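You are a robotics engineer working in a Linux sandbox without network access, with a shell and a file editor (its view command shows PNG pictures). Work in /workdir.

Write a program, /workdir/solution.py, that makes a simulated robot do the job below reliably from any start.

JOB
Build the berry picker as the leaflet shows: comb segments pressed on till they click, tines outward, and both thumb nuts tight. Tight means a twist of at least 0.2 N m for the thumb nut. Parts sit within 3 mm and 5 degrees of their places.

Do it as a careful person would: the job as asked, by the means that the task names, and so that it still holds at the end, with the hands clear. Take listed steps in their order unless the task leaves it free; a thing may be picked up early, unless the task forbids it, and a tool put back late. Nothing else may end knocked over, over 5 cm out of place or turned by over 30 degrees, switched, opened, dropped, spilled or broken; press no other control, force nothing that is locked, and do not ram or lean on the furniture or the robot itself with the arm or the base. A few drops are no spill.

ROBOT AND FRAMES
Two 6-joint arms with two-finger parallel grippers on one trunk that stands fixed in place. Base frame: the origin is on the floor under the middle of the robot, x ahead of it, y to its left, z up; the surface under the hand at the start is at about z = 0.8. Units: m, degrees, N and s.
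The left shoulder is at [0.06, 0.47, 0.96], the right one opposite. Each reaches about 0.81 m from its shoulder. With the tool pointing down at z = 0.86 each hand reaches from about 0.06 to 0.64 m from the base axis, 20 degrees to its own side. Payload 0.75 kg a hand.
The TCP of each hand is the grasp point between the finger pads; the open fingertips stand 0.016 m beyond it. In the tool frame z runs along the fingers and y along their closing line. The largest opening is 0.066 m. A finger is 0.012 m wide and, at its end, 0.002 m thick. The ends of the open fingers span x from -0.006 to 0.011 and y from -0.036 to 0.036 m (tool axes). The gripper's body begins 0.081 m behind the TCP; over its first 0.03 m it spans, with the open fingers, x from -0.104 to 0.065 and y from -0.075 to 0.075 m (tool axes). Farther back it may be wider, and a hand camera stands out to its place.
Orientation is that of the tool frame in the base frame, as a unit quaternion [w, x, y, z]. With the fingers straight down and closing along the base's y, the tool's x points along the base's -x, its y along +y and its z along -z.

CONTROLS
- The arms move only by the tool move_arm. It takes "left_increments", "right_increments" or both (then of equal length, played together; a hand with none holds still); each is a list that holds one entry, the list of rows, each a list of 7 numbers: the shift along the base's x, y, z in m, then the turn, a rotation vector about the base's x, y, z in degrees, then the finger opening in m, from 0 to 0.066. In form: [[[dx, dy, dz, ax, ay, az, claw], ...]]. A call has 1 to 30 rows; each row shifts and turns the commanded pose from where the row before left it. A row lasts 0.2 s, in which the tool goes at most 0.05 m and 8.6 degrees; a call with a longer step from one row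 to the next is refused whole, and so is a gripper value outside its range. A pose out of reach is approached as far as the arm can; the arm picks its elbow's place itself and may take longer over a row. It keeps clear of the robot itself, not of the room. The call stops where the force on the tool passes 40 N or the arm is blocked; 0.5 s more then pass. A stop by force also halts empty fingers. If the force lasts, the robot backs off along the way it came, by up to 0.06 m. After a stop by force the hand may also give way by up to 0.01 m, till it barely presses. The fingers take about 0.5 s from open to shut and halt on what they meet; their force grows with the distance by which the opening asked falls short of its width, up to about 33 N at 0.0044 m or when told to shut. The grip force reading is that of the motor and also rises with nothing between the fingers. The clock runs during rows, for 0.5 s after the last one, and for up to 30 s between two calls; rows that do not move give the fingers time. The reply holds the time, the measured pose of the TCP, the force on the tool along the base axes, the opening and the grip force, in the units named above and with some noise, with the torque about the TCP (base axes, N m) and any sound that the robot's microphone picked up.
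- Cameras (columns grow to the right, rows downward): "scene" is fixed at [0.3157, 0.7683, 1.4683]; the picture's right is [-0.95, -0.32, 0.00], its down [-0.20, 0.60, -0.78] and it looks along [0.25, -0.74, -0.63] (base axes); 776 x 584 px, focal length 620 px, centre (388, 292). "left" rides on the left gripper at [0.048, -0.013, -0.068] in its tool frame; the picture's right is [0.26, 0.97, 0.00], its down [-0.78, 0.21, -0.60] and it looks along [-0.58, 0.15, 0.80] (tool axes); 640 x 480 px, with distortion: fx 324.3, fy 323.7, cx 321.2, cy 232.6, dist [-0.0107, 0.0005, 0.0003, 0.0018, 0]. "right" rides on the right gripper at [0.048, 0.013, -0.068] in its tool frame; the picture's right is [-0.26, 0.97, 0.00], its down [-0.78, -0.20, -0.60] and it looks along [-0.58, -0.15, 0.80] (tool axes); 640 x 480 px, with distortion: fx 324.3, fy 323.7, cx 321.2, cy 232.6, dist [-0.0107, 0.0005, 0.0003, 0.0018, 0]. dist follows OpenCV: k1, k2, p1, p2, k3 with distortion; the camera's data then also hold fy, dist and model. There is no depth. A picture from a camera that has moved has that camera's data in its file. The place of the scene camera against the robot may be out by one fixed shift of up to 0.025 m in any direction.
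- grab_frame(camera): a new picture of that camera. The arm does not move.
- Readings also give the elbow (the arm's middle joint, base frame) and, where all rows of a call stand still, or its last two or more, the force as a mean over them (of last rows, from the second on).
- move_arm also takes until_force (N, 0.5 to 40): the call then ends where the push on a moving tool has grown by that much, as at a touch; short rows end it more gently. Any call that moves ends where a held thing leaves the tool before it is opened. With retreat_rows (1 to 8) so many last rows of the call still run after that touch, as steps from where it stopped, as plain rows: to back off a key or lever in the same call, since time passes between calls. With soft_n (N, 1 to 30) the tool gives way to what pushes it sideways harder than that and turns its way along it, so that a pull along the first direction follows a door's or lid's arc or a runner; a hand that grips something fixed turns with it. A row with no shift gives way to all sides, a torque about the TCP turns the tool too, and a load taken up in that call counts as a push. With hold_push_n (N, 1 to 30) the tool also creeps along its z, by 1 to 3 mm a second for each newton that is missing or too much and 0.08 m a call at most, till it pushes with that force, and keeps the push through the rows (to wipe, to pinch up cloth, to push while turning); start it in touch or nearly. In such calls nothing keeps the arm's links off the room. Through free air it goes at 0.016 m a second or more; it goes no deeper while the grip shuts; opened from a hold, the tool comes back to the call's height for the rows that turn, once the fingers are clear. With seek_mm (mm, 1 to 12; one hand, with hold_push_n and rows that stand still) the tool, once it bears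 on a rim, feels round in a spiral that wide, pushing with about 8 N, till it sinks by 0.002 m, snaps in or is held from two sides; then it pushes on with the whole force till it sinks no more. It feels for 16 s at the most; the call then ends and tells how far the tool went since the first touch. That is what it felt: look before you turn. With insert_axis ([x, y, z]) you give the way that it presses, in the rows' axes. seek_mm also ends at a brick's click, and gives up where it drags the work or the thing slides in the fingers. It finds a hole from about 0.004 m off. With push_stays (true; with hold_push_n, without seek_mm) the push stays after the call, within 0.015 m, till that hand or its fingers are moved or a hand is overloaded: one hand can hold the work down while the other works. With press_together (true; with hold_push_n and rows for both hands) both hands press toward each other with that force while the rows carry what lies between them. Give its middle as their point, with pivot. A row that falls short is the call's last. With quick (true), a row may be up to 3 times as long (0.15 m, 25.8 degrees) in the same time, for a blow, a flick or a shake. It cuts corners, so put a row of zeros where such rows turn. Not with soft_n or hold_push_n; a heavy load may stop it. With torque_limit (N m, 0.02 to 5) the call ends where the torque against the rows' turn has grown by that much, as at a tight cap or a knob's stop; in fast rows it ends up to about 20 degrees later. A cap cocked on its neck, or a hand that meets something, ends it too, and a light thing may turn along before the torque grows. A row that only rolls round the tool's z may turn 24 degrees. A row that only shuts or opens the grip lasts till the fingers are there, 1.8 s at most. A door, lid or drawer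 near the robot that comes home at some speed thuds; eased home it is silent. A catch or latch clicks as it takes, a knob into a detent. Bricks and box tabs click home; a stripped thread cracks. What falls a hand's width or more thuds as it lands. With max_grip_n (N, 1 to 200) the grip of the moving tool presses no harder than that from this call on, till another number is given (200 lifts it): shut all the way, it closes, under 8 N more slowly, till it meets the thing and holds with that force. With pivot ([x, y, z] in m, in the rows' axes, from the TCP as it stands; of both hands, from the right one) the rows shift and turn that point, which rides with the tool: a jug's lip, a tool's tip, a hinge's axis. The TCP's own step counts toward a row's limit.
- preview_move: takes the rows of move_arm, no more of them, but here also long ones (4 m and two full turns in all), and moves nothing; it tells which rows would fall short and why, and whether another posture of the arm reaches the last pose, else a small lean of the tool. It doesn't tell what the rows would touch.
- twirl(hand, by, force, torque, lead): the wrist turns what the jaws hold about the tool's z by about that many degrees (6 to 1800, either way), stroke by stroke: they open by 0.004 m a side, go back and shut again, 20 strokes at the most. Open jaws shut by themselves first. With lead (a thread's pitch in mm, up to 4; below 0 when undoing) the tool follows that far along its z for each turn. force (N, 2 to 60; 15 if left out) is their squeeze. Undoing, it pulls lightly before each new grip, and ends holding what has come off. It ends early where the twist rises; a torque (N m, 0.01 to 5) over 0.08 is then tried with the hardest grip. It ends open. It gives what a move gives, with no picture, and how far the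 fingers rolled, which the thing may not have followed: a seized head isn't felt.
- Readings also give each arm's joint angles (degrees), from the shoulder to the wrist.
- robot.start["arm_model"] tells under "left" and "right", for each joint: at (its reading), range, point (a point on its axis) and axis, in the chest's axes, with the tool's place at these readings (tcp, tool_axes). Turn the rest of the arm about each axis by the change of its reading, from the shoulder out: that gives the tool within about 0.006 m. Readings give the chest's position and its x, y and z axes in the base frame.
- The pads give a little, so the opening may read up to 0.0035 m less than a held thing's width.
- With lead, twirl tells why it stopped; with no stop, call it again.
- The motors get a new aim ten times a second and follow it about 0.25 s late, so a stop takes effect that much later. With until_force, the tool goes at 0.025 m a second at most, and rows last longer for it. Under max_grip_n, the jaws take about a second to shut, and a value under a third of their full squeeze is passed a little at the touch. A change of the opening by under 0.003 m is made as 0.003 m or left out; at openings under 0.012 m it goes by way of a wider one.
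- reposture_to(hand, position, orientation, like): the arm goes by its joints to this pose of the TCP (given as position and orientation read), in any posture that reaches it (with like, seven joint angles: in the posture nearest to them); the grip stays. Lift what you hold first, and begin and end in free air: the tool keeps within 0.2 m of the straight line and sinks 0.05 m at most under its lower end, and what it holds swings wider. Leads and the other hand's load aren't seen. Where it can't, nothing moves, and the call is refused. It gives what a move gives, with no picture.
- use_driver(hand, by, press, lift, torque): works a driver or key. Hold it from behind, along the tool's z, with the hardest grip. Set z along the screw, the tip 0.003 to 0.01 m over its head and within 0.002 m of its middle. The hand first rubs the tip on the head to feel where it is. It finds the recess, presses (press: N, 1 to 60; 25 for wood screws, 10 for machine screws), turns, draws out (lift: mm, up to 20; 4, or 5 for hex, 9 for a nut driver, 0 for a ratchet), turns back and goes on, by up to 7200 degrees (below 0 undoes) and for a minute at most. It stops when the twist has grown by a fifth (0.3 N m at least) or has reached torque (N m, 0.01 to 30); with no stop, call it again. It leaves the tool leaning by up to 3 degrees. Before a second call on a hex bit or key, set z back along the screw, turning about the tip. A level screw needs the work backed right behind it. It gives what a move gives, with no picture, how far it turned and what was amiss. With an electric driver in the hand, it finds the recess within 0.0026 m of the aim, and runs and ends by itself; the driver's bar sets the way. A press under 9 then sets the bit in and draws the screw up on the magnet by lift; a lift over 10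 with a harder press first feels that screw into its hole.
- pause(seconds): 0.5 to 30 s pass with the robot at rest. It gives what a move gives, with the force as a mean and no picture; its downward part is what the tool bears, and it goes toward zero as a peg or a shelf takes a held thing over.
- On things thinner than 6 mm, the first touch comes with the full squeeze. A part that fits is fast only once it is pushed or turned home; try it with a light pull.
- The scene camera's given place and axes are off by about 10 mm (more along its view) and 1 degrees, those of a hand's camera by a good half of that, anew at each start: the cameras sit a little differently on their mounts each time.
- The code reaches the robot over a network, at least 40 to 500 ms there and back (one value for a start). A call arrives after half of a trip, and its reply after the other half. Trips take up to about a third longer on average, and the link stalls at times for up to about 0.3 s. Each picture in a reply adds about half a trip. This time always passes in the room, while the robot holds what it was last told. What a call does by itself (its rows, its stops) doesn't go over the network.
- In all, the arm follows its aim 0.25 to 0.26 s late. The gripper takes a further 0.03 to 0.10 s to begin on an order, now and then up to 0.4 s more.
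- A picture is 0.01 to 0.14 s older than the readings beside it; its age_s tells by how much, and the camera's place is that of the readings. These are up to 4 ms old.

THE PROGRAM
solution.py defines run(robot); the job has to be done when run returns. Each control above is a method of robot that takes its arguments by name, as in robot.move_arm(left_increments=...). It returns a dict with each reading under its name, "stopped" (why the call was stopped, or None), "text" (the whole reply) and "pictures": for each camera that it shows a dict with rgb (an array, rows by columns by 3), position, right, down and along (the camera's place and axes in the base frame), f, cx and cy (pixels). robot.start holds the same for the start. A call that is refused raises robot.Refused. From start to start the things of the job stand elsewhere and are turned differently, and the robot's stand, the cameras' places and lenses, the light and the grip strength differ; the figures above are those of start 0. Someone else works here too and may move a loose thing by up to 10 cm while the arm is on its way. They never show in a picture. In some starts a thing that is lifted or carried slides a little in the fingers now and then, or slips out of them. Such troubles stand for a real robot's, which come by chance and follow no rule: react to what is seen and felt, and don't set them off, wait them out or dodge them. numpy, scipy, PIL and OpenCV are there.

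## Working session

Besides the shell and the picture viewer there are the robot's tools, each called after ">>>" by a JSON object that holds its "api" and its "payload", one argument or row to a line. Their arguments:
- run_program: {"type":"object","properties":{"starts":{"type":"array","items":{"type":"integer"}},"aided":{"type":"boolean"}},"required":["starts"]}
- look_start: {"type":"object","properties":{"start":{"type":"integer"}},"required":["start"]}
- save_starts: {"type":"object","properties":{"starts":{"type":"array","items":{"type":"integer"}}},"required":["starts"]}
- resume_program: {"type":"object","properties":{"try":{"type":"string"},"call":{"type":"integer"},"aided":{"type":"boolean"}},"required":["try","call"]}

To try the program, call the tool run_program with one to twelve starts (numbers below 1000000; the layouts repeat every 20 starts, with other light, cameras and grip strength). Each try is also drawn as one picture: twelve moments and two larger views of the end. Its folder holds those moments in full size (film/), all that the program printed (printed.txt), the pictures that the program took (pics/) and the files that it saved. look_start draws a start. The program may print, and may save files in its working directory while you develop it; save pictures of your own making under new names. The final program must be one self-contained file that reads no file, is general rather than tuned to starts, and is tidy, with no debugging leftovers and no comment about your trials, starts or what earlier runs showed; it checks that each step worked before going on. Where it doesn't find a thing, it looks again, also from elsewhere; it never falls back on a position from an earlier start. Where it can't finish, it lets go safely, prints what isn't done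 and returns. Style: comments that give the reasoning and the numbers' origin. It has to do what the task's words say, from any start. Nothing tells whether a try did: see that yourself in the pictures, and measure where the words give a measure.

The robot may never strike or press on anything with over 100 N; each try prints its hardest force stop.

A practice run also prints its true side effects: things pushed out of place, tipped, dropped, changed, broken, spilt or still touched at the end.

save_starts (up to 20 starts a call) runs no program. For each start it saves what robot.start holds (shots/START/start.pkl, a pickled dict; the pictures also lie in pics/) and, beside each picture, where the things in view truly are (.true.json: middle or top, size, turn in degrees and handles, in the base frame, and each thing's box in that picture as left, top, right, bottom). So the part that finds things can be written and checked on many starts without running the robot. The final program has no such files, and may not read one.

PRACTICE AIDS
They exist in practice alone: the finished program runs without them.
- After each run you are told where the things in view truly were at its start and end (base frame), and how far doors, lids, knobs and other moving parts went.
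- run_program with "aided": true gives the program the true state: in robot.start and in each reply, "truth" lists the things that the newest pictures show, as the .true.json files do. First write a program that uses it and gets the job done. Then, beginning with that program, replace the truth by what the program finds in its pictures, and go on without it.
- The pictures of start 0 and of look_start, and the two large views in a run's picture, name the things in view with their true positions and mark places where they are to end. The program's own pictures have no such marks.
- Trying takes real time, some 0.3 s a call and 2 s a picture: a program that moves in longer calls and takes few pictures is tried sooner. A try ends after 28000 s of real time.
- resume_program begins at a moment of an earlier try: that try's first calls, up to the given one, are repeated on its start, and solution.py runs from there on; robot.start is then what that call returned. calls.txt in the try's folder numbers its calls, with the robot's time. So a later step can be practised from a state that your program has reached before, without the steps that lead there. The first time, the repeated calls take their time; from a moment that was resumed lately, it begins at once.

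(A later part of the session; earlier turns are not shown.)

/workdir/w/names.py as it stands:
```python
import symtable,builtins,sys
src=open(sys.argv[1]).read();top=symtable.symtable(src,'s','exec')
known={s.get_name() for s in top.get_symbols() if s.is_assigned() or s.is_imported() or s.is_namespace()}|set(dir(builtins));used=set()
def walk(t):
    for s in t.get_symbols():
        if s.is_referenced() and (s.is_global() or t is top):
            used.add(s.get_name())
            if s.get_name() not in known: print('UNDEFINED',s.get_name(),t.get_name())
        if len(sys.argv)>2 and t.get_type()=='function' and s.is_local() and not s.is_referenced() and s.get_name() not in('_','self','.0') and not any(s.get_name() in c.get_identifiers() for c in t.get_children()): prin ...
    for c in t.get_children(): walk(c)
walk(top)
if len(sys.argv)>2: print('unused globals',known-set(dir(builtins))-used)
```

```bash
cd /workdir && cat src/i_job.py
```

```text
# ---------------------------------------------------------------------------
# The job: the leaflet's steps, each tried till it has worked.
# ---------------------------------------------------------------------------
# Where the floor suits both arms best (base frame), and from how far off that makes no odds.
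HANDY, NEAR_ENOUGH = np.array([0.385, -0.035, 0.8]), 0.055
ATTEMPTS = 9
STOPOVER_COST = 2.5


class Builder(Handler):
    rack_drawn = False

    def handy_place(self):
        """Where the floor is to be slid, if it lies at the edge of the arms' reach."""
        way = apply(self.arms[0].footing(), HANDY) * (1, 1, 0)
        return pose(unit(way) * np.clip(np.linalg.norm(way) - NEAR_ENOUGH, 0, 0.1))

    def spaces(self):
        """The room that the picker takes up: where it is, and on the way that it has yet to slide."""
        way = glide(self.floor.T, self.handy_place(), 40 * MM, np.pi) if self.free_seats('bar') else []
        return [Part('space', T) for T in (self.floor.T, *way)]

    def intruders(self):
        return [p for p in self.loose() if room(p.shape, p.T, self.spaces()) < 4 * MM]

    def blockers(self, kind, seat):
        way = [self.floor.T @ seat, *way_in(kind, self.floor.T @ seat)]
        return [p for p in self.loose() if min(room(SHAPES[kind], T, [p]) for T in way) < 4 * MM]

    def station(self, part):
        return Station(part.kind, part.T, self.besides(part))

    def shift(self, part, carry):
        self.pick(part, carry)
        self.put_down(carry.arm, carry.end)

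    def tidy(self, kind, seat):
        """Rights what has fallen over, and moves away what lies where the picker needs room.
        Parts of the kind that comes next may stay there, unless they block each other's way."""
        for _ in range(12):
            blocking = self.blockers(kind, seat)
            may_stay = [p for p in self.loose(kind) if p not in blocking or [p] == blocking]
            plans = itertools.chain(
                ((p, plan_righting(self.arms, self.station(p), self.board.T, self.spaces()))
                 for p in self.loose() if rest_of(p).quarters),
                ((p, plan_stopover(self.arms, self.station(p), None, self.board.T, self.spaces())[1])
                 for p in blocking + self.intruders() if p not in may_stay))
            plan = next((plan for plan in plans if plan[1]), None)
            if plan is None:
                return
            say('TIDY')
            self.shift(*plan)

    def plan_step(self, kind, seat):
        """The handiest part for a seat, its next carry, and whether that ends at the seat."""
        parts = [p for p in self.loose(kind) if kind == 'gate' or not rest_of(p).quarters]
        best, plan = np.inf, None
        for group in (self.blockers(kind, seat), self.intruders(), parts):
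            for part in [p for p in parts if p in group]:
                start, rest = self.station(part), rest_of(part)
                turn = LAID_FLAT if rest.quarters else np.eye(4)
                end = Station(kind, self.floor.T @ seat @ turn, start.parts, way_in(kind, self.floor.T @ seat, turn))
                carry = plan_carry(self.arms, start, end, best)
                if carry:
                    best, plan = carry.cost, (part, carry, True)
                if best > STOPOVER_COST and not (kind == 'gate' and carry):     # the gate stands on a narrow edge
                    cost, carry = plan_stopover(self.arms, start, end, self.board.T, self.spaces(),
                                                best - STOPOVER_COST, rest)
                    if carry:
                        best, plan = cost + STOPOVER_COST, (part, carry, False)
            if plan:
                break
        return plan

    def draw_rack_nearer(self):
        """The back may stand out of reach; then its rack is drawn in by the gate, which stands in
        front of it. Just once and by 35 mm, as nothing may end 5 cm out of place."""
        gates = [p for p in self.loose('gate') if room(p.shape, p.T, [q for q in self.parts if q.kind == 'rack']) < 0]
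        carry = gates and not self.rack_drawn and plan_carry(self.arms, self.station(gates[0]), self.station(gates[0]))
        if not carry:
            return False
        arm = carry.arm
        self.take_hold(gates[0], carry)
        self.rack_drawn, arm.load, at = True, None, gates[0].T[:3, 3]
        moved = self.drag(arm, unit((apply(arm.footing(), arm.shoulder) - at) * (1, 1, 0)) * 35 * MM)
        for part in self.parts:
            if part.kind in ('rack', 'back', 'gate') and np.linalg.norm(part.T[:3, 3] - at) < 0.08:
                part.T = moved @ part.T
        self.let_go(arm)
        return True

    def seat_load(self, arm, seat):
        """Builds the held part in. While the hand has the floor by it, that is slid nearer."""
        self.build_in(arm, seat)
        way = self.handy_place()[:3, 3] - self.floor.T[:3, 3]
        slide = self.free_seats('bar') and np.linalg.norm(way) > 20 * MM and not self.intruders()
        part, arm.load = arm.load, None
        part.fast = part.kind == 'comb' and arm.clicked
        part.seat = shifted(seat, Z * NUT_TRAVEL * (part.kind == 'nut'))
        part.T = self.floor.T @ part.seat
        if slide:
            self.move_floor(self.drag(arm, way) @ self.floor.T)
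        self.let_go(arm)
        self.inspect(arm, part)

    def fill_seat(self, kind, seat):
        """Builds in the handiest part of a kind, by way of a free spot if need be."""
        for _ in range(5):
            for arm in self.arms:
                if arm.load:
                    return self.seat_load(arm, seat)
            if not self.loose(kind):
                self.survey()
            self.tidy(kind, seat)
            plan = self.plan_step(kind, seat)
            if plan is None:
                low = [p for p in self.loose(kind) if apply(p.T, p.shape.hull)[:, 2].max() < 45 * MM]
                if low:
                    self.draw_out(low[0])
                elif not (kind == 'back' and self.loose(kind) and self.draw_rack_nearer()):
                    raise Trouble('no %s can be brought to its place' % kind)
                continue
            part, carry, direct = plan
            if not direct:
                self.shift(part, carry)
                continue
            carry.seat = inv(self.floor.T) @ carry.end
            if kind == 'lid':
                # The plate will hide the picker from the hand's camera, so the empty hand looks first.
                carry.arm.grip = OPEN
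                self.go(carry.arm, carry.arm.joints_for(way_in(kind, carry.end, carry.grasp.T)[0]))
                self.sight_floor(carry.arm, carry.arm.photo())
            self.pick(part, carry)
        raise Trouble('the %s gets no nearer to its place' % kind)

    def withdraw(self):
        """Takes the hands straight up from the work."""
        for arm in self.arms:
            if not arm.load and arm.grip < 0.01:
                self.squeeze(arm, arm.gap + 12 * MM)
            self.lift(arm, min(0.04, 0.15 - arm.tool[2, 3]))

    def empty_hands(self):
        for arm in self.arms:
            if arm.load:
                self.set_aside(arm)

    def recover(self, attempt):
        """Clears up after a mishap and finds what is lost; every third time it takes stock anew.
        If merely the floor has moved, the held part stays in the hand."""
        self.withdraw()
        keep = attempt == 1 and self.floor.lost
        if self.floor.lost:
            self.find_floor_again()
        if not keep:
            self.empty_hands()
        for part in [p for p in self.parts if p.lost]:
            self.find_again(part)
        if attempt % 3 == 0:
            self.parts = [p for p in self.parts if p not in self.loose()]
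            self.survey()

    def persist(self, done, step, *arguments):
        """Tries a step till it is done, each time in other postures if there are any."""
        for arm in self.arms:
            arm.shunned = []
        for attempt in range(ATTEMPTS):
            try:
                if attempt:
                    self.recover(attempt)
                if not done():
                    step(*arguments)
                return
            except Trouble as trouble:
                print('Trying again:', trouble)
                for arm in self.arms:
                    arm.shunned.append(arm.q)
                on_trouble(self)
        raise Trouble('a step has gone wrong %d times' % ATTEMPTS)

    def build(self):
        fasten = dict(comb=self.press_on_top, nut=self.tighten)
        for kind in SEATS:
            for seat in self.free_seats(kind):
                count = len(self.built())
                self.persist(lambda: len(self.built()) > count, self.fill_seat, kind, seat)
                report(self); checkpoint(self, kind)
                for part in self.built():
                    if part.kind in fasten and not part.fast:
                        self.persist(lambda: part.fast, fasten[part.kind], part)
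                        report(self); checkpoint(self, 'fast')

    def hands_clear(self):
        self.withdraw()
        self.empty_hands()
        for arm in self.arms:
            self.travel(arm, arm.park)
```

```bash
cd /workdir && cat w/r13.py && cat w/dev.py && cat w/r9.py && cat w/mk.sh
```

```text
PLANS = ['comb! comb! bar! comb! nut!', 'side! back! side! bar!', 'side side gate! lid! nut!']
class Dropper(Builder):
    want = None
    def take_hold(s, part, carry):
        Builder.take_hold(s, part, carry)
        if s.want == part.kind:
            s.want = None; s.robot.drop = [carry.arm.name, int(s.dice.integers(4, 19)), round(carry.arm.gap + .01, 3)]; print('WILL DROP', s.robot.drop)

@quiet
def run(robot):
    robot = Tap(robot); n = int(os.getcwd().split('start')[-1])
    try:
        if robot.start['time_s'] > 0: b = auto_restore(Dropper, robot)
        else:
            b = BENCH[0] = Dropper(robot); print(time.strftime('%H:%M:%S'))
            b.get_ready(); b.dice = np.random.default_rng(n); b.todo = PLANS[n % 3].split()
            robot.grab_frame(camera='scene'); b.truth0 = robot.truth_now
            b.F = [F for c in robot.calls for F in truths(c['r'].get('truth') or [], 'picker floor')][0]
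            checkpoint(b, 'ready')
        while b.todo and len(robot.calls) < 600:
            kind = b.todo[0].strip('!'); b.want = kind if '!' in b.todo[0] else b.want; b.todo[0] = kind; b.troubles = 2
            count = len(b.built()); print('STEP', kind)
            b.persist(lambda: len(b.built()) > count, b.fill_seat, kind, b.free_seats(kind)[0])
            b.todo.pop(0); report(b); checkpoint(b, kind)
        print('ALL DONE' if not b.todo else 'LEFT %s' % b.todo)
    except (Trouble, SystemExit) as e: print('END', e)
    b.hands_clear()

# ---------------- development helpers (not in the final program) ----------------
import pickle, os, time
np.set_printoptions(precision=2, suppress=True, linewidth=200)
SC = np.r_[[MM] * 3, [DEG] * 3]
class Tap:
    """logs all calls"""
    def __init__(s, robot):
        s.r = robot; s.start = robot.start; s.Refused = robot.Refused; s.calls = []; s.truth = {}; s.tag = ''
        s.note(robot.start)
    def note(s, r):
        if r.get('truth'): s.truth_now = r['truth']
    def __getattr__(s, name):
        f = getattr(s.r, name)
        def g(**kw):
            if name == 'move_arm' and s.__dict__.get('drop') and s.drop[0] + '_increments' in kw:
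                for row in kw[s.drop[0] + '_increments'][0]:
                    s.drop[1] -= 1
                    if -3 <= s.drop[1] < 0: row[6] = s.drop[2]
                if s.drop[1] < 0:
                    print('DROPPED ON PURPOSE'); s.drop = None
                    rows = list(kw.values())[0][0]; rows += [[0, 0, 0, 0, 0, 0, 0.0]] * min(4, 30 - len(rows))
            r = f(**kw); s.note(r)
            s.calls.append(dict(name=name, kw=kw, tag=s.tag, r={k: ({c: {a: b for a, b in p.items() if a != 'rgb'} for c, p in v.items()} if k == 'pictures' else v) for k, v in r.items()}))
            return r
        return g
def true_pose(t):
    n = t['name']; T = flat(*t['centre'], (t.get('yaw', 0) + 90) * DEG)
    off = {'picker floor': (0, 0, -47), 'comb segment': (38.5, 0, -9), 'clamp bar': (0, 0, -14), 'picker side': (0, 0, -31), 'picker back': (0, 0, -31),
           'berry gate': (0, 0, -26), 'handle plate': (0, 0, -26), 'thumb nut': (0, 0, -8)}.get(n, (0, 0, -9))
    return T @ pose(np.array(off) * MM)
def truths(tr, name): return [true_pose(t) for t in tr if t['name'] == name]
def brief(r):
    return ' | '.join(l for l in r['text'].split('\n') if not any(k in l for k in ('_position', '_orientation', '_moment', 'joint angles', '_elbow', 'chest ', 'joints allow', '_gripper_force', '_finger_gap', '_wrist_force', '_mean force')))
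KIND={'comb segment':'comb','clamp bar':'bar','picker side':'side','picker back':'back','berry gate':'gate','handle plate':'lid','thumb nut':'nut','picker floor':'floor'}
def say(*a): print(*a)
def note(name, f, step): print('   fit %s %.2f n%d/%d' % (name, f.score, f.firm, f.count), (step / SC).round(1))
PICS = []
_photo = Arm.photo
def _p(s):
    p = _photo(s); b = BENCH[0]
    d = dict(p.__dict__); d.update(rgb=cv2.imencode('.png', p.rgb.astype(np.uint8), [cv2.IMWRITE_PNG_COMPRESSION, 1])[1], smooth=None, claimed=None, free=np.packbits(p.free), camera=None, errors=s.errors, base=s.base, arm=s.name, tool=s.tool_at(p.q), lens=s.lens(), call=len(s.robot.calls) + CALL0[0],
        hold=(s.load.kind, s.hold) if s.load else None, parts=[(x.kind, x.T, x.seat) for x in b.parts if x is not s.load], truth=getattr(s.robot, 'truth_now', None))
    with open('pics%02d.pkl' % (len(PICS) // 45), 'ab') as f: pickle.dump(d, f)
    PICS.append(1); print('  [pic %d call %d]' % (len(PICS) - 1, d['call']))
    return p
Arm.photo = _p
BENCH = [None]; CALL0 = [0]
def checkpoint(b, tag=''):
    n = len(b.robot.calls) + CALL0[0]
    st = dict(n=n, arms=[{k: v for k, v in a.__dict__.items() if k not in ('robot', 'load', 'carry')} for a in b.arms], load=[b.parts.index(a.load) if a.load else None for a in b.arms],
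              parts=[{k: v for k, v in p.__dict__.items() if k != 'shape'} for p in b.parts], extra={k: v for k, v in b.__dict__.items() if k not in ('robot', 'arms', 'parts', 'floor', 'board')})
    pickle.dump(st, open('ck_%d.pkl' % n, 'wb')); print('CHECKPOINT', n, tag, time.strftime('%H:%M:%S'), 'cpu %.0f' % time.process_time(), 't', b.arms[0].reply['time_s'], b.arms[1].reply['time_s'])
def restore(cls, robot, path):
    st = pickle.load(open('/workdir/runs/' + path, 'rb')); b = cls.__new__(cls); b.robot = robot; b.parts = []; b.arms = []; CALL0[0] = st['n']
    for d in [d for d in st['parts'] if d['kind'] in SHAPES]:
        p = Part(d['kind'], d['T']); p.__dict__.update(d); b.parts.append(p)
    for d, l in zip(st['arms'], st['load']):
        a = Arm.__new__(Arm); a.shunned = []; a.carry = None; a.__dict__.update(d); a.robot = robot; a.load = None if l is None else b.parts[l]; b.arms.append(a)
    b.floor = b.parts[0]; b.board = [p for p in b.parts if p.kind == 'board'][0]; b.__dict__.update(st['extra']); BENCH[0] = b
    return b
def true_layout(b, i):
    import json
    T = {}
    for c in ['scene', 'left', 'right']:
        for t in json.load(open(f'/workdir/shots/{i}/pics/000_{c}.true.json'))['things']: T[(t['name'], tuple(t['centre']))] = t
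    F = truths(T.values(), 'picker floor')[0]; b.F = F
    b.parts += [Part(KIND[t['name']], inv(F) @ true_pose(t)) for t in T.values() if t['name'] in KIND and t['name'] != 'picker floor']
    b.board = Part('board', flat(.02, 0, 0))
    b.parts += [b.board, Part('surroundings', flat(.02, 0, 0))] + [Part('rack', p.T @ SLOTS[p.kind]) for p in b.parts if p.kind in SLOTS]
    return F
def report(b):
    tr = getattr(b.robot, 'truth_now', [])
    F = truths(tr, 'picker floor')
    if F: print('TRUTH floor', between(b.F, F[0])[[0, 1, 5]] / SC[[0, 1, 5]], [(KIND[t['name']], *(between(F[0], true_pose(t))[[0, 1, 2]] / MM).round(1).tolist(), round(yaw_of(inv(F[0]) @ true_pose(t)) / DEG), t['tilt']) for t in tr if t['name'] in KIND and t['name'] != 'picker floor' and np.abs(between(F[0], true_pose(t))[:2]).max() < .08])

def quiet(f):
    """the tool's reply shows the tail of the prints, so they go to a file of their own"""
    def run(robot):
        import sys, traceback
        out = sys.stdout; sys.stdout = open('log.txt', 'w', buffering=1)
        try: f(robot)
        except Exception: traceback.print_exc(file=sys.stdout)
        finally:
            sys.stdout = out; print(''.join(open('log.txt').readlines()[-3:])[-500:])
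    return run

def auto_restore(cls, robot):
    import glob
    s = os.getcwd().split('start')[-1]
    for f in sorted(glob.glob(f'/workdir/runs/*_start{s}/ck_*.pkl'), reverse=True):
        n = f.split('ck_')[-1][:-4]
        try: L = [l.split() for l in open(os.path.dirname(f) + '/calls.txt')]
        except OSError: continue
        if any(l[0] == n and abs(float(l[1]) - robot.start['time_s']) < .06 for l in L):
            print('restored', f); return restore(cls, robot, f.split('runs/')[1])
    raise SystemExit('no checkpoint')

def nut_report(b, arm):
    tr = getattr(b.robot, 'truth_now', [])
    print('      truth', [(t['centre'], t['yaw'], t['tilt']) for t in tr if t['name'] == 'thumb nut' and t['centre'][2] > .85], [(t['centre'][:2], t['yaw']) for t in tr if t['name'] == 'picker floor'])


def on_trouble(b):
    b.robot.grab_frame(camera='scene')
    print('TRUE', [(KIND.get(t['name'], t['name']), *(apply(inv(b.F), t['centre']) / MM).round().tolist(), t.get('yaw'), t.get('tilt')) for t in b.robot.truth_now if t['name'] in KIND or 'block' in t['name']] if hasattr(b, 'F') else '')
    checkpoint(b, 'trouble')
    b.troubles = getattr(b, 'troubles', 0) + 1
    if b.troubles > 7: raise SystemExit('too many troubles')




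@quiet
def run(robot):
    robot = Tap(robot)
    try:
        if robot.start['time_s'] > 0: b = auto_restore(Builder, robot); b.troubles = 0
        else:
            b = BENCH[0] = Builder(robot); print(time.strftime('%H:%M:%S'))
            b.get_ready()
            if hasattr(robot, 'truth_now'):
                robot.grab_frame(camera='scene'); b.truth0 = robot.truth_now
                b.F = [F for c in robot.calls for F in truths(c['r'].get('truth') or [], 'picker floor')][0]
            checkpoint(b, 'ready')
        b.build()
        print('ALL DONE')
    except (Trouble, SystemExit) as e: print('END', e)
    b.hands_clear()
#!/bin/bash
# usage: mk.sh extra.py...  -> solution.py
cd /workdir; cat src/[a-x]_*.py "$@" > solution.py; python -c "import ast;ast.parse(open('solution.py').read())"
python w/names.py solution.py
```

```bash
cd /workdir && cat src/h_act.py
```

```text
# ---------------------------------------------------------------------------
# Handling: picking, putting down, building in and tightening.
# ---------------------------------------------------------------------------
RAMP, HOVER = 17 * MM, 5 * MM       # above an entry: where the slide down begins, and its last halt
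# A nut slides onto its rod till it is 6 mm above the plate; the thread is M6.
NUT_TRAVEL, NUT_PITCH = 6 * MM, 1 * MM
NUT_LIFT = 1.5 * MM                 # keeps the leaning fingertips off the plate
NUT_PUSH = 3                        # N, so that the thread catches and the floor stays put
# N m: a twist that stands out from the joints' friction, the 0.2 asked for with a margin for
# that friction, and about the most that the pads pass on before they slip.
SEATING_TWIST, TIGHT_TWIST, FULL_TWIST = 0.14, 0.26, 0.32


class Handler(Bench):
    def squeeze(self, arm, opening):
        arm.grip = min(round(opening, 3), OPEN)
        arm.send([arm.aim] * 2)

    def has_hold(self, arm, grasp):
        """The pads give, so the opening reads up to 3.5 mm less than the part's width."""
        return -4 * MM < arm.gap - grasp.width < 2 * MM

    def take_hold(self, part, carry):
        """Looks at a part from two heights, comes down on it and shuts the fingers."""
        arm, grasp = carry.arm, carry.grasp
        tool = carry.start @ grasp.T
        in_part = inv(part.T) @ tool
        arm.grip = OPEN
        self.go(arm, raised(arm, arm.joints_for(tool), tool[2, 3] + 55 * MM))
        self.sight_loose(arm, arm.photo(), part, 4.0)
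        arm.grip = grasp.opening
        arm.line(arm.ramp(part.T @ in_part, TIP)(20 * MM), shift=10 * MM, rest=2)
        tool = self.sight_loose(arm, arm.photo(), part, 1.5) @ in_part
        ramp = arm.ramp(tool, TIP)
        arm.poise(ramp, 20 * MM)
        arm.step_down(ramp, 8 * MM)
        say('   hover', between(ramp(8 * MM), arm.tool) / SC)
        arm.adapt(ramp(8 * MM))
        arm.step_down(ramp, 0)
        say('   at part', between(ramp(0), arm.tool) / SC)
        if arm.tool[2, 3] - tool[2, 3] > 4 * MM:
            raise Missing(part, 'is not met by the fingers as it should be')
        if part.kind == 'gate' and rest_of(part).quarters:
            arm.push(2, TIP)    # its edge is only 4 mm high, so the tips feel for the board
        self.squeeze(arm, 0.0)
        say('   gap', arm.gap, grasp.width)
        if not self.has_hold(arm, grasp):
            self.squeeze(arm, max(grasp.opening, arm.gap + 8 * MM))
            raise Missing(part, 'is not between the fingers')
        # The pads have drawn the part into their middle and turned it square to them.
        pads = pose(apply(inv(grasp.T), grasp.point))
        slid = between(pads, inv(arm.tool) @ tool @ pads) * (1, 0, 1, 0, 1, 0)
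        arm.load, arm.carry, arm.pressed = part, carry, False
        arm.hold = arm.taken = nudge(pads, slid) @ inv(grasp.T @ pads)

    def lift(self, arm, rise):
        """Straight up; a held part that is on the picker comes clear of all its pegs."""
        if arm.load and room(arm.load.shape, arm.tool @ arm.hold, [self.floor, *self.built()]) < 10 * MM:
            clear = (SEATS[arm.load.kind][0][2] + WAYS_IN[arm.load.kind][0][1]) * MM
            rise = max(rise, clear - apply(arm.tool @ arm.hold, arm.load.shape.hull)[:, 2].min())
        if rise > 0:
            arm.line(shifted(arm.tool, Z * rise), shift=6 * MM, rest=2)

    def pick(self, part, carry):
        say('carry', part.kind, carry.arm.name, round(carry.cost, 1), 'lean', carry.grasp.lean, carry.start[:3, 3], carry.end[:3, 3])
        self.take_hold(part, carry)
        self.lift(carry.arm, STOPOVER_RISE)
        self.sight_load(carry.arm, carry.arm.photo())

    def let_go(self, arm):
        self.squeeze(arm, arm.gap + 11 * MM)
        arm.line(shifted(arm.tool, Z * 40 * MM), shift=8 * MM)

    def drag(self, arm, way):
        """Slides what the fingers grip over the board, bearing on it lightly.
        Returns the shift and turn that the hand has made."""
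        before = arm.tool
        arm.line(shifted(before, way - Z * 3 * MM), shift=6 * MM, rest=2)
        arm.relax()
        say('   DRAG', way / MM, (arm.tool[:3, 3] - before[:3, 3]) / MM)
        return flat(*arm.tool[:2, 3], 0, yaw_of(arm.tool @ inv(before))) @ flat(*-before[:2, 3], 0)

    def touch(self, arm, tool, corner):
        """Sets the shut fingertips down on something."""
        self.squeeze(arm, 0.0)
        ramp = arm.ramp(tool, corner)
        arm.poise(ramp, RAMP)
        arm.ease_down(ramp, RAMP, -2 * MM)

    def draw_out(self, part):
        """A low part that no hand can grip where it lies is drawn into the open by the fingertips."""
        others = self.besides(part, self.board)
        spot = apply(part.T, min(grasps_of(part.kind), key=lambda grasp: grasp.price).point)
        spot[2] = part.shape.heights(part.T, spot[None])[0]

        def cost(way):
            end = Station(part.kind, shifted(part.T, way), self.besides(part))
            carry = plan_carry(self.arms, end, end)
            least = min(room(part.shape, T, others) for T in glide(part.T, end.T))
            over_edge = (np.abs(apply(inv(self.board.T), spot + way)) > self.board.shape.high - 30 * MM)[:2].any()
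            return (carry.cost if carry else 30) + 50 * np.linalg.norm(way) + 40 * (soft(least, 1 * MM, -3 * MM) + over_edge)
        way = min((rot(Z * angle) @ X * self.chance.uniform(0.03, 0.09) for angle in np.arange(0, 360, 15) * DEG), key=cost)
        arm, tool, corner = plan_touch(self.arms, [spot, spot + way / 2, spot + way], others)
        say('DRAW OUT', part.kind, arm.name, spot / MM, way / MM)
        arm.grip = 0.02
        self.go(arm, arm.joints_for(shifted(tool, Z * STOPOVER_RISE)))
        self.touch(arm, tool, corner)
        arm.push(5, corner)
        arm.bear_along(arm.joints_for(glide(arm.tool, shifted(arm.tool, way), 5 * MM)), 5, corner)
        arm.relax()
        self.lift(arm, 40 * MM)
        self.find_again(part)

    def check_reach(self, arm, tool):
        """A part that has turned in the fingers may call for a pose that the plan did not foresee."""
        q = arm.joints_for(tool)
        too_near = arm_room(arm, q, round(arm.gap, 3), self.besides()) < -3 * MM
        if too_near or q[2] < ELBOW_LEAST - 6 * DEG or q[4] > 126 * DEG:
            raise Trouble('the %s sits too crooked in the fingers' % arm.load.kind)

    def put_down(self, arm, T, anyhow=False):
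        """Sets the held part down at T. With anyhow it lets go also where the part is borne too
        early, and leaves it to be examined."""
        part = arm.load
        self.check_reach(arm, T @ inv(arm.hold))
        self.go(arm, arm.joints_for(shifted(T @ inv(arm.hold), Z * STOPOVER_RISE)))
        self.sight_load(arm, arm.photo())
        tool = T @ inv(arm.hold)
        self.check_reach(arm, tool)
        ramp = arm.ramp(tool, TIP)
        arm.poise(ramp, RAMP)
        arm.ease_down(ramp, RAMP, -3 * MM)
        say('   put down', between(tool, arm.tool) / SC)
        if arm.tool[2, 3] - tool[2, 3] > 6 * MM and not anyhow:
            raise Trouble('the %s meets something before it is down' % part.kind)
        arm.relax()
        reached = arm.tool @ arm.hold
        part.T = pose(np.r_[reached[:2, 3], T[2, 3]], rot(Z * yaw_of(reached @ inv(T))) @ T[:3, :3])
        part.lost, arm.load = anyhow, None
        self.let_go(arm)

    def set_aside(self, arm):
        """Puts the held part on whatever free spot suits the way it sits in the fingers."""
        for rest in rests_of(arm.load.kind):
            spots, prices = free_spots(rest, self.board.T, self.besides() + self.spaces())
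            spots = (spots[:, None] @ twins(arm.load.kind)[:None if rest.quarters else 1]).reshape(-1, 4, 4)
            tools = spots @ inv(arm.hold)
            costs = (strain(arm, tools, 85 * DEG) + 5 * np.repeat(prices, len(spots) // max(len(prices), 1))
                     + 3 * np.linalg.norm(tools[:, :3, 3] - arm.tool[:3, 3], axis=1) + self.chance.random(len(spots)))
            for i in np.argsort(costs)[:min(np.isfinite(costs).sum(), 500)]:
                if arm_room(arm, arm.joints_for(tools[i]), round(arm.gap + 12 * MM, 3), self.besides()) > 0:
                    return self.put_down(arm, spots[i], anyhow=True)
        raise Trouble('there is no place to put the %s down' % arm.load.kind)

    def gauge(self, arm, seat, sure=False):
        """Looks at the held part and the floor in one picture, so that the arm's errors drop out.
        Returns the tool's pose that brings the part to its seat. Down among its like a part may not
        stand out, so it has to be seen only if sure is set."""
        picture = arm.photo()
        if not self.sight_load(arm, picture) and sure:
            raise Trouble('the %s is not to be seen in the fingers' % arm.load.kind)
        return self.sight_floor(arm, picture) @ seat @ inv(arm.hold)

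    def holds_fast(self, arm):
        """Tries a comb with a light pull. One that is on its studs takes the floor along, and is set down again."""
        low = arm.tool
        arm.relax()
        arm.line(shifted(low, Z * 18 * MM), shift=6 * MM, rest=2)
        picture, shape, A = arm.photo(), self.assembly(), adjoint(arm.carry.seat)
        stays, follows = (self.sight(arm, picture, shape, T, doubt, [self.floor, *self.built()]).score for T, doubt in (
            (self.floor.T, lying_doubt(self.floor.T, 3, 1.5)),
            (arm.tool @ inv(low) @ self.floor.T, A @ spread(2, (1.5, 5, 1.5)) @ A.T)))
        say('   TUG stays %.2f follows %.2f' % (stays, follows))
        if follows > max(stays, FAIR_FIT):
            arm.line(low, shift=4 * MM, rest=2)
            return True
        return False

    def press_for_click(self, arm, point):
        """Presses ever harder, as a push fit takes up to 25 N; tells whether it has clicked."""
        for force in range(12, 29, 4):
            if arm.clicked or not arm.push(force, point):
                break
            say('   push', force, apply(arm.tool, point) / MM, arm.reply[arm.name + '_wrist_force'], brief(arm.reply))
        return arm.clicked

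    def press_on_top(self, comb):
        """For a comb that is on its studs but has not clicked: fingers that hold it by its ends may
        catch on its neighbour, so the shut fingers press on its top."""
        short = 5 * MM      # where a comb stops before it clicks
        top = apply(comb.T, Z * (comb.shape.high[2] + short))
        arm, tool, corner = plan_touch(self.arms, [top], self.besides(comb))
        on_floor, arm.grip, arm.clicked = inv(self.floor.T) @ tool, OPEN, False
        self.go(arm, arm.joints_for(shifted(tool, Z * STOPOVER_RISE)))
        tool = self.sight_floor(arm, arm.photo()) @ on_floor
        self.touch(arm, tool, corner)
        comb.fast = self.press_for_click(arm, corner) or apply(arm.tool - tool, corner)[2] < 1.5 * MM - short
        say('   ON TOP', arm.name, comb.fast, apply(arm.tool - tool, corner) / MM)
        arm.relax()
        self.lift(arm, 40 * MM)
        if not comb.fast:
            raise Trouble('the comb does not click')

    def press_home(self, arm, seat, seated):
        """Takes a part that is threaded on all the way down; tells whether it has got there."""
        kind, point = arm.load.kind, apply(arm.hold, arm.carry.grasp.point)
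        if kind == 'comb':
            if not (self.press_for_click(arm, point) or self.holds_fast(arm)):
                raise Trouble('the comb has missed its studs')
            return True
        above = arm.tool[2, 3] - seated[2, 3]
        if kind != 'nut':
            arm.ease_down(arm.ramp(shifted(seated, Z * above), TIP), 0, -above - 4 * MM)
        say('   seat', (arm.tool[:3, 3] - seated[:3, 3]) / MM, arm.reply[arm.name + '_wrist_force'], brief(arm.reply))
        if kind != 'gate':
            arm.push(5, point)
        off = apply(arm.tool - self.gauge(arm, seat), point)
        say('   SEATED', kind, off / MM)
        return off[2] < 3.5 * MM + NUT_TRAVEL * (kind == 'nut')

    def thread(self, arm, seat, seated, stage):
        """Brings the held part's holes over their pegs and a few mm down onto them, at its last
        stage all the way. seated is the tool's pose for the seat; its latest figure is returned."""
        kind = arm.load.kind
        entry, points = (np.array(figures) * MM for figures in ENTRIES[kind][stage])
        # Combs stand 1 mm apart, so each comes down aslant from its free side.
        neighbours = [p.seat[:2, 3] for p in self.built() if p.kind == kind == 'comb']
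        drift = self.floor.T[:2, :2] @ unit(seat[:2, 3] - np.mean(neighbours, 0)) / 4 if neighbours else (0, 0)

        def ramp():
            middle = apply(arm.hold, points.mean(0))
            return arm.ramp(shifted(seated, Z * entry + offset), middle, drift, 0 if stage else 0.03 * DEG)

        def miss(height):
            return apply(arm.tool @ arm.hold, points) - apply(ramp()(height) @ arm.hold, points)

        # A comb that has missed is soon askew in the fingers, and is better taken anew.
        for attempt in range(3 if kind == 'comb' else 6):
            # After two misses the aim spirals outward; the pegs' tips guide a hole from 1.5 mm off.
            offset = rot(Z * 2.4 * attempt) @ X * 0.7 * MM * np.sqrt(max(attempt - 1, 0))
            for loop in range(4):
                self.check_reach(arm, seated)
                arm.poise(ramp(), RAMP)
                arm.step_down(ramp(), HOVER)
                arm.adapt(ramp()(HOVER))
                say('   hover', miss(HOVER).mean(0) / MM, rotvec(arm.tool @ inv(ramp()(HOVER))) / DEG)
                if loop and miss(HOVER)[:, 2].mean() > 8 * MM:
                    raise Trouble('the %s is held up on its way in' % kind)
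                seated = self.gauge(arm, seat)
                off = miss(HOVER)
                say('   miss', (off / MM).round(1).tolist())
                if np.linalg.norm(off[:, :2], axis=1).max() < 1.3 * MM and -2.5 * MM < off[:, 2].min() < 8 * MM:
                    break
            arm.step_down(ramp(), 0)
            arm.ease_down(ramp(), 0, -6 * MM)
            arm.pressed = True
            for force in (6, 9) if kind == 'comb' else (3,):     # a comb's holes are a close fit
                if miss(0)[:, 2].mean() > -3.5 * MM:
                    arm.push(force, apply(arm.hold, points.mean(0)))
            say('   ENTRY', kind, attempt, 'loops', loop + 1, 'sunk', (-miss(0) / MM).round(1).tolist(), arm.reply[arm.name + '_wrist_force'], brief(arm.reply))
            # On the pegs' tips a part sinks by about 1 mm; once it is on them, by 4 mm or more.
            *aside, height = miss(0).mean(0)
            is_on = height < -2.5 * MM
            if kind == 'comb':
                is_on = arm.clicked or (is_on and np.hypot(*aside) < 2.5 * MM) or self.holds_fast(arm)
            elif is_on:
                # The hand also sinks when the part turns in the fingers, which only a picture tells.
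                seated = self.gauge(arm, seat)
                say('   CHECK', (-miss(0) / MM).round(1).tolist())
                is_on = miss(0)[:, 2].max() < -1.8 * MM and miss(0)[:, 2].mean() < -3 * MM
            if is_on and (stage + 1 < len(ENTRIES[kind]) or self.press_home(arm, seat, seated)):
                return seated
        raise Trouble('the %s does not go on' % kind)

    def build_in(self, arm, place):
        """Brings the held part to its place on the floor and presses it home."""
        kind, seat = arm.load.kind, arm.carry.seat
        twin, arm.clicked = inv(place) @ seat, False
        self.check_reach(arm, self.floor.T @ seat @ inv(arm.hold))
        self.go(arm, arm.joints_for(way_in(kind, self.floor.T @ place, twin @ inv(arm.hold))[0]))
        seated = self.gauge(arm, seat, sure=True)
        if len(WAYS_IN[kind]) > 1:
            self.check_reach(arm, seated)
            way = way_in(kind, seated @ arm.hold @ inv(twin), twin @ inv(arm.hold))
            arm.anchor(arm.aim_for(arm.joints_for(way[0]), np.zeros(6)))
            for T in way:
                arm.line(T, shift=6 * MM, turn=4 * DEG, rest=2)
                say('   way in', between(T, arm.tool) / SC, arm.reply[arm.name + '_wrist_force'])
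        for stage in range(len(ENTRIES[kind])):
            seated = self.thread(arm, seat, seated, stage)
        if kind != 'gate':
            arm.relax()

    def inspect(self, arm, part):
        """Checks that a part which the hand has let go of sits within 3 mm and 5 degrees of its seat."""
        # From between the fingers the gate is seen edge on, so it is looked at from the front.
        picture = part.kind == 'gate' and self.look_aslant(arm, 0.16, 45, 62, apply(part.T, Z * 0.04)) or arm.photo()
        guess = arm.expect(picture.q, self.sight_floor(arm, picture) @ part.seat)
        if part.kind == 'comb':     # its click tells
            return
        others = self.in_the_way(arm, picture, part.shape, guess, [part])
        play = spread((0.7, 2.0 if part.kind == 'gate' else 0.7, 0.7), 0.7)
        home, off = (fit(picture, part.shape, guess, doubt, others) for doubt in (play, spread((1.5, 1.5, 5), 3)))
        way = between(guess, off.T)
        say('   INSPECT', part.kind, '%.2f %.2f n%d' % (home.score, off.score, home.count), between(guess, home.T) / SC, way / SC)
        far = np.linalg.norm(apply(off.T - guess, part.shape.middle)) > 3 * MM or np.linalg.norm(way[3:]) > 5 * DEG
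        if max(home.score, off.score) < FAIR_FIT or (far and off.score > home.score + 0.2):
            part.seat, part.T = None, nudge(part.T, way)
            raise Missing(part, 'does not sit in its place')
        if part.kind == 'gate' and abs(between(guess, home.T)[1]) > 2.5 * MM:
            part.seat, part.T = None, nudge(part.T, between(guess, home.T))
            raise Trouble('the gate hangs off the middle')

    def tighten(self, nut):
        """Runs a nut down its rod in long strokes, then pulls it tight in a short one."""
        seat = pose(np.r_[nut.seat[:2, 3], SEATS['nut'][0][2] * MM])
        plan = plan_strokes(self.arms, self.floor.T @ shifted(seat, Z * NUT_LIFT), self.besides(nut))
        if plan is None:
            raise Trouble('no hand can turn the nut')
        arm, grasp, first, last = plan
        say('strokes', arm.name, grasp.lean, first / DEG, last / DEG)
        point, floor, began = apply(inv(grasp.T), grasp.point), self.floor.T, self.floor.T
        short = (first + last) / 2 + np.linspace(17.5, -17.5, 8) * DEG
        angle = short[0]

        def path(end, rise=0.0):
            """Joint angles for a swing from the present angle. The hand follows the nut only half
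            of its way down, so that it ends well clear of the plate."""
            nonlocal angle
            height = NUT_LIFT + (nut.seat[2, 3] - seat[2, 3]) / 2 + rise
            angles, angle = np.linspace(angle, end, int(abs(end - angle) / (7.5 * DEG)) + 2)[1:], end
            return arm.joints_for(np.array([floor @ seat @ flat(0, 0, height, a) @ grasp.T for a in angles]))

        def turn_to(end, push):
            """Returns the twist about the rod. It is taken from the moment about the tool's own
            axis, as the last joint has the least friction."""
            qs = path(end)
            if not arm.bear_along(qs, push, point):
                raise Trouble('the hand was stopped at the nut')
            axis = arm.chain(arm.q)[:3, 2]
            say('      turn %.0f tool %.2f up %.2f' % (end / DEG, arm.reply[arm.name + '_moment'] @ axis / axis[2], arm.reply[arm.name + '_moment'][2]), arm.gap, arm.reply[arm.name + '_wrist_force'], between(arm.tool_at(qs[-1]), arm.tool) / SC)
            return arm.reply[arm.name + '_moment'] @ axis / axis[2]

        def stroke(angles, enough):
            """Grips, turns through the angles till the twist is enough, and lets go. Returns the twist."""
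            nonlocal floor
            arm.follow(path(angles[0], 1 * MM), rest=0)
            arm.anchor(arm.aims_along(path(angle))[0])
            floor = self.sight_floor(arm, arm.photo())
            nut_report(self, arm)
            if abs(between(began, floor)[5]) > 8 * DEG:
                raise Missing(self.floor, 'has turned with the nut')
            arm.grip = 0.0
            arm.follow(path(angle), rest=0)
            if not self.has_hold(arm, grasp):
                raise Trouble('the fingers missed the nut')
            peak = 0.0
            for end in angles[1:]:
                nut.turns += (angle - end) / (2 * np.pi)
                peak = max(peak, turn_to(end, NUT_PUSH) - idle)
                if peak > enough:
                    break
            say('   STROKE total %.2f peak %.2f' % (nut.turns, peak), arm.reply[arm.name + '_gripper_force'], brief(arm.reply))
            nut.seat = shifted(seat, Z * max(NUT_TRAVEL - nut.turns * NUT_PITCH, 0))
            arm.relax()
            self.squeeze(arm, NUT_OPENING)
            return peak

        arm.grip = NUT_OPENING
        self.go(arm, path(angle, 35 * MM)[0])
        floor = self.sight_floor(arm, arm.photo())
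        arm.line(arm.tool_at(path(angle, 4 * MM)[0]), shift=8 * MM, rest=0)
        arm.anchor(arm.aims_along(path(angle))[0])
        idle = np.mean([turn_to(end, 0) for end in short[1:7]][1:])     # what the open hand reads
        twist, pulls = 0.0, 0
        while nut.turns < 9 and pulls < 5:
            if twist > SEATING_TWIST:
                twist = stroke(short, FULL_TWIST)
                pulls += twist > SEATING_TWIST
                if twist > TIGHT_TWIST:
                    nut.fast = True
                    nut_report(self, arm)
                    return self.lift(arm, 40 * MM)
            else:
                # For the last two turns the twist is read every 20 degrees.
                pieces = 1 if nut.turns < 4 else round((first - last) / (20 * DEG))
                twist = stroke(np.linspace(first, last, pieces + 1), SEATING_TWIST)
        raise Trouble('the nut does not get tight')
```

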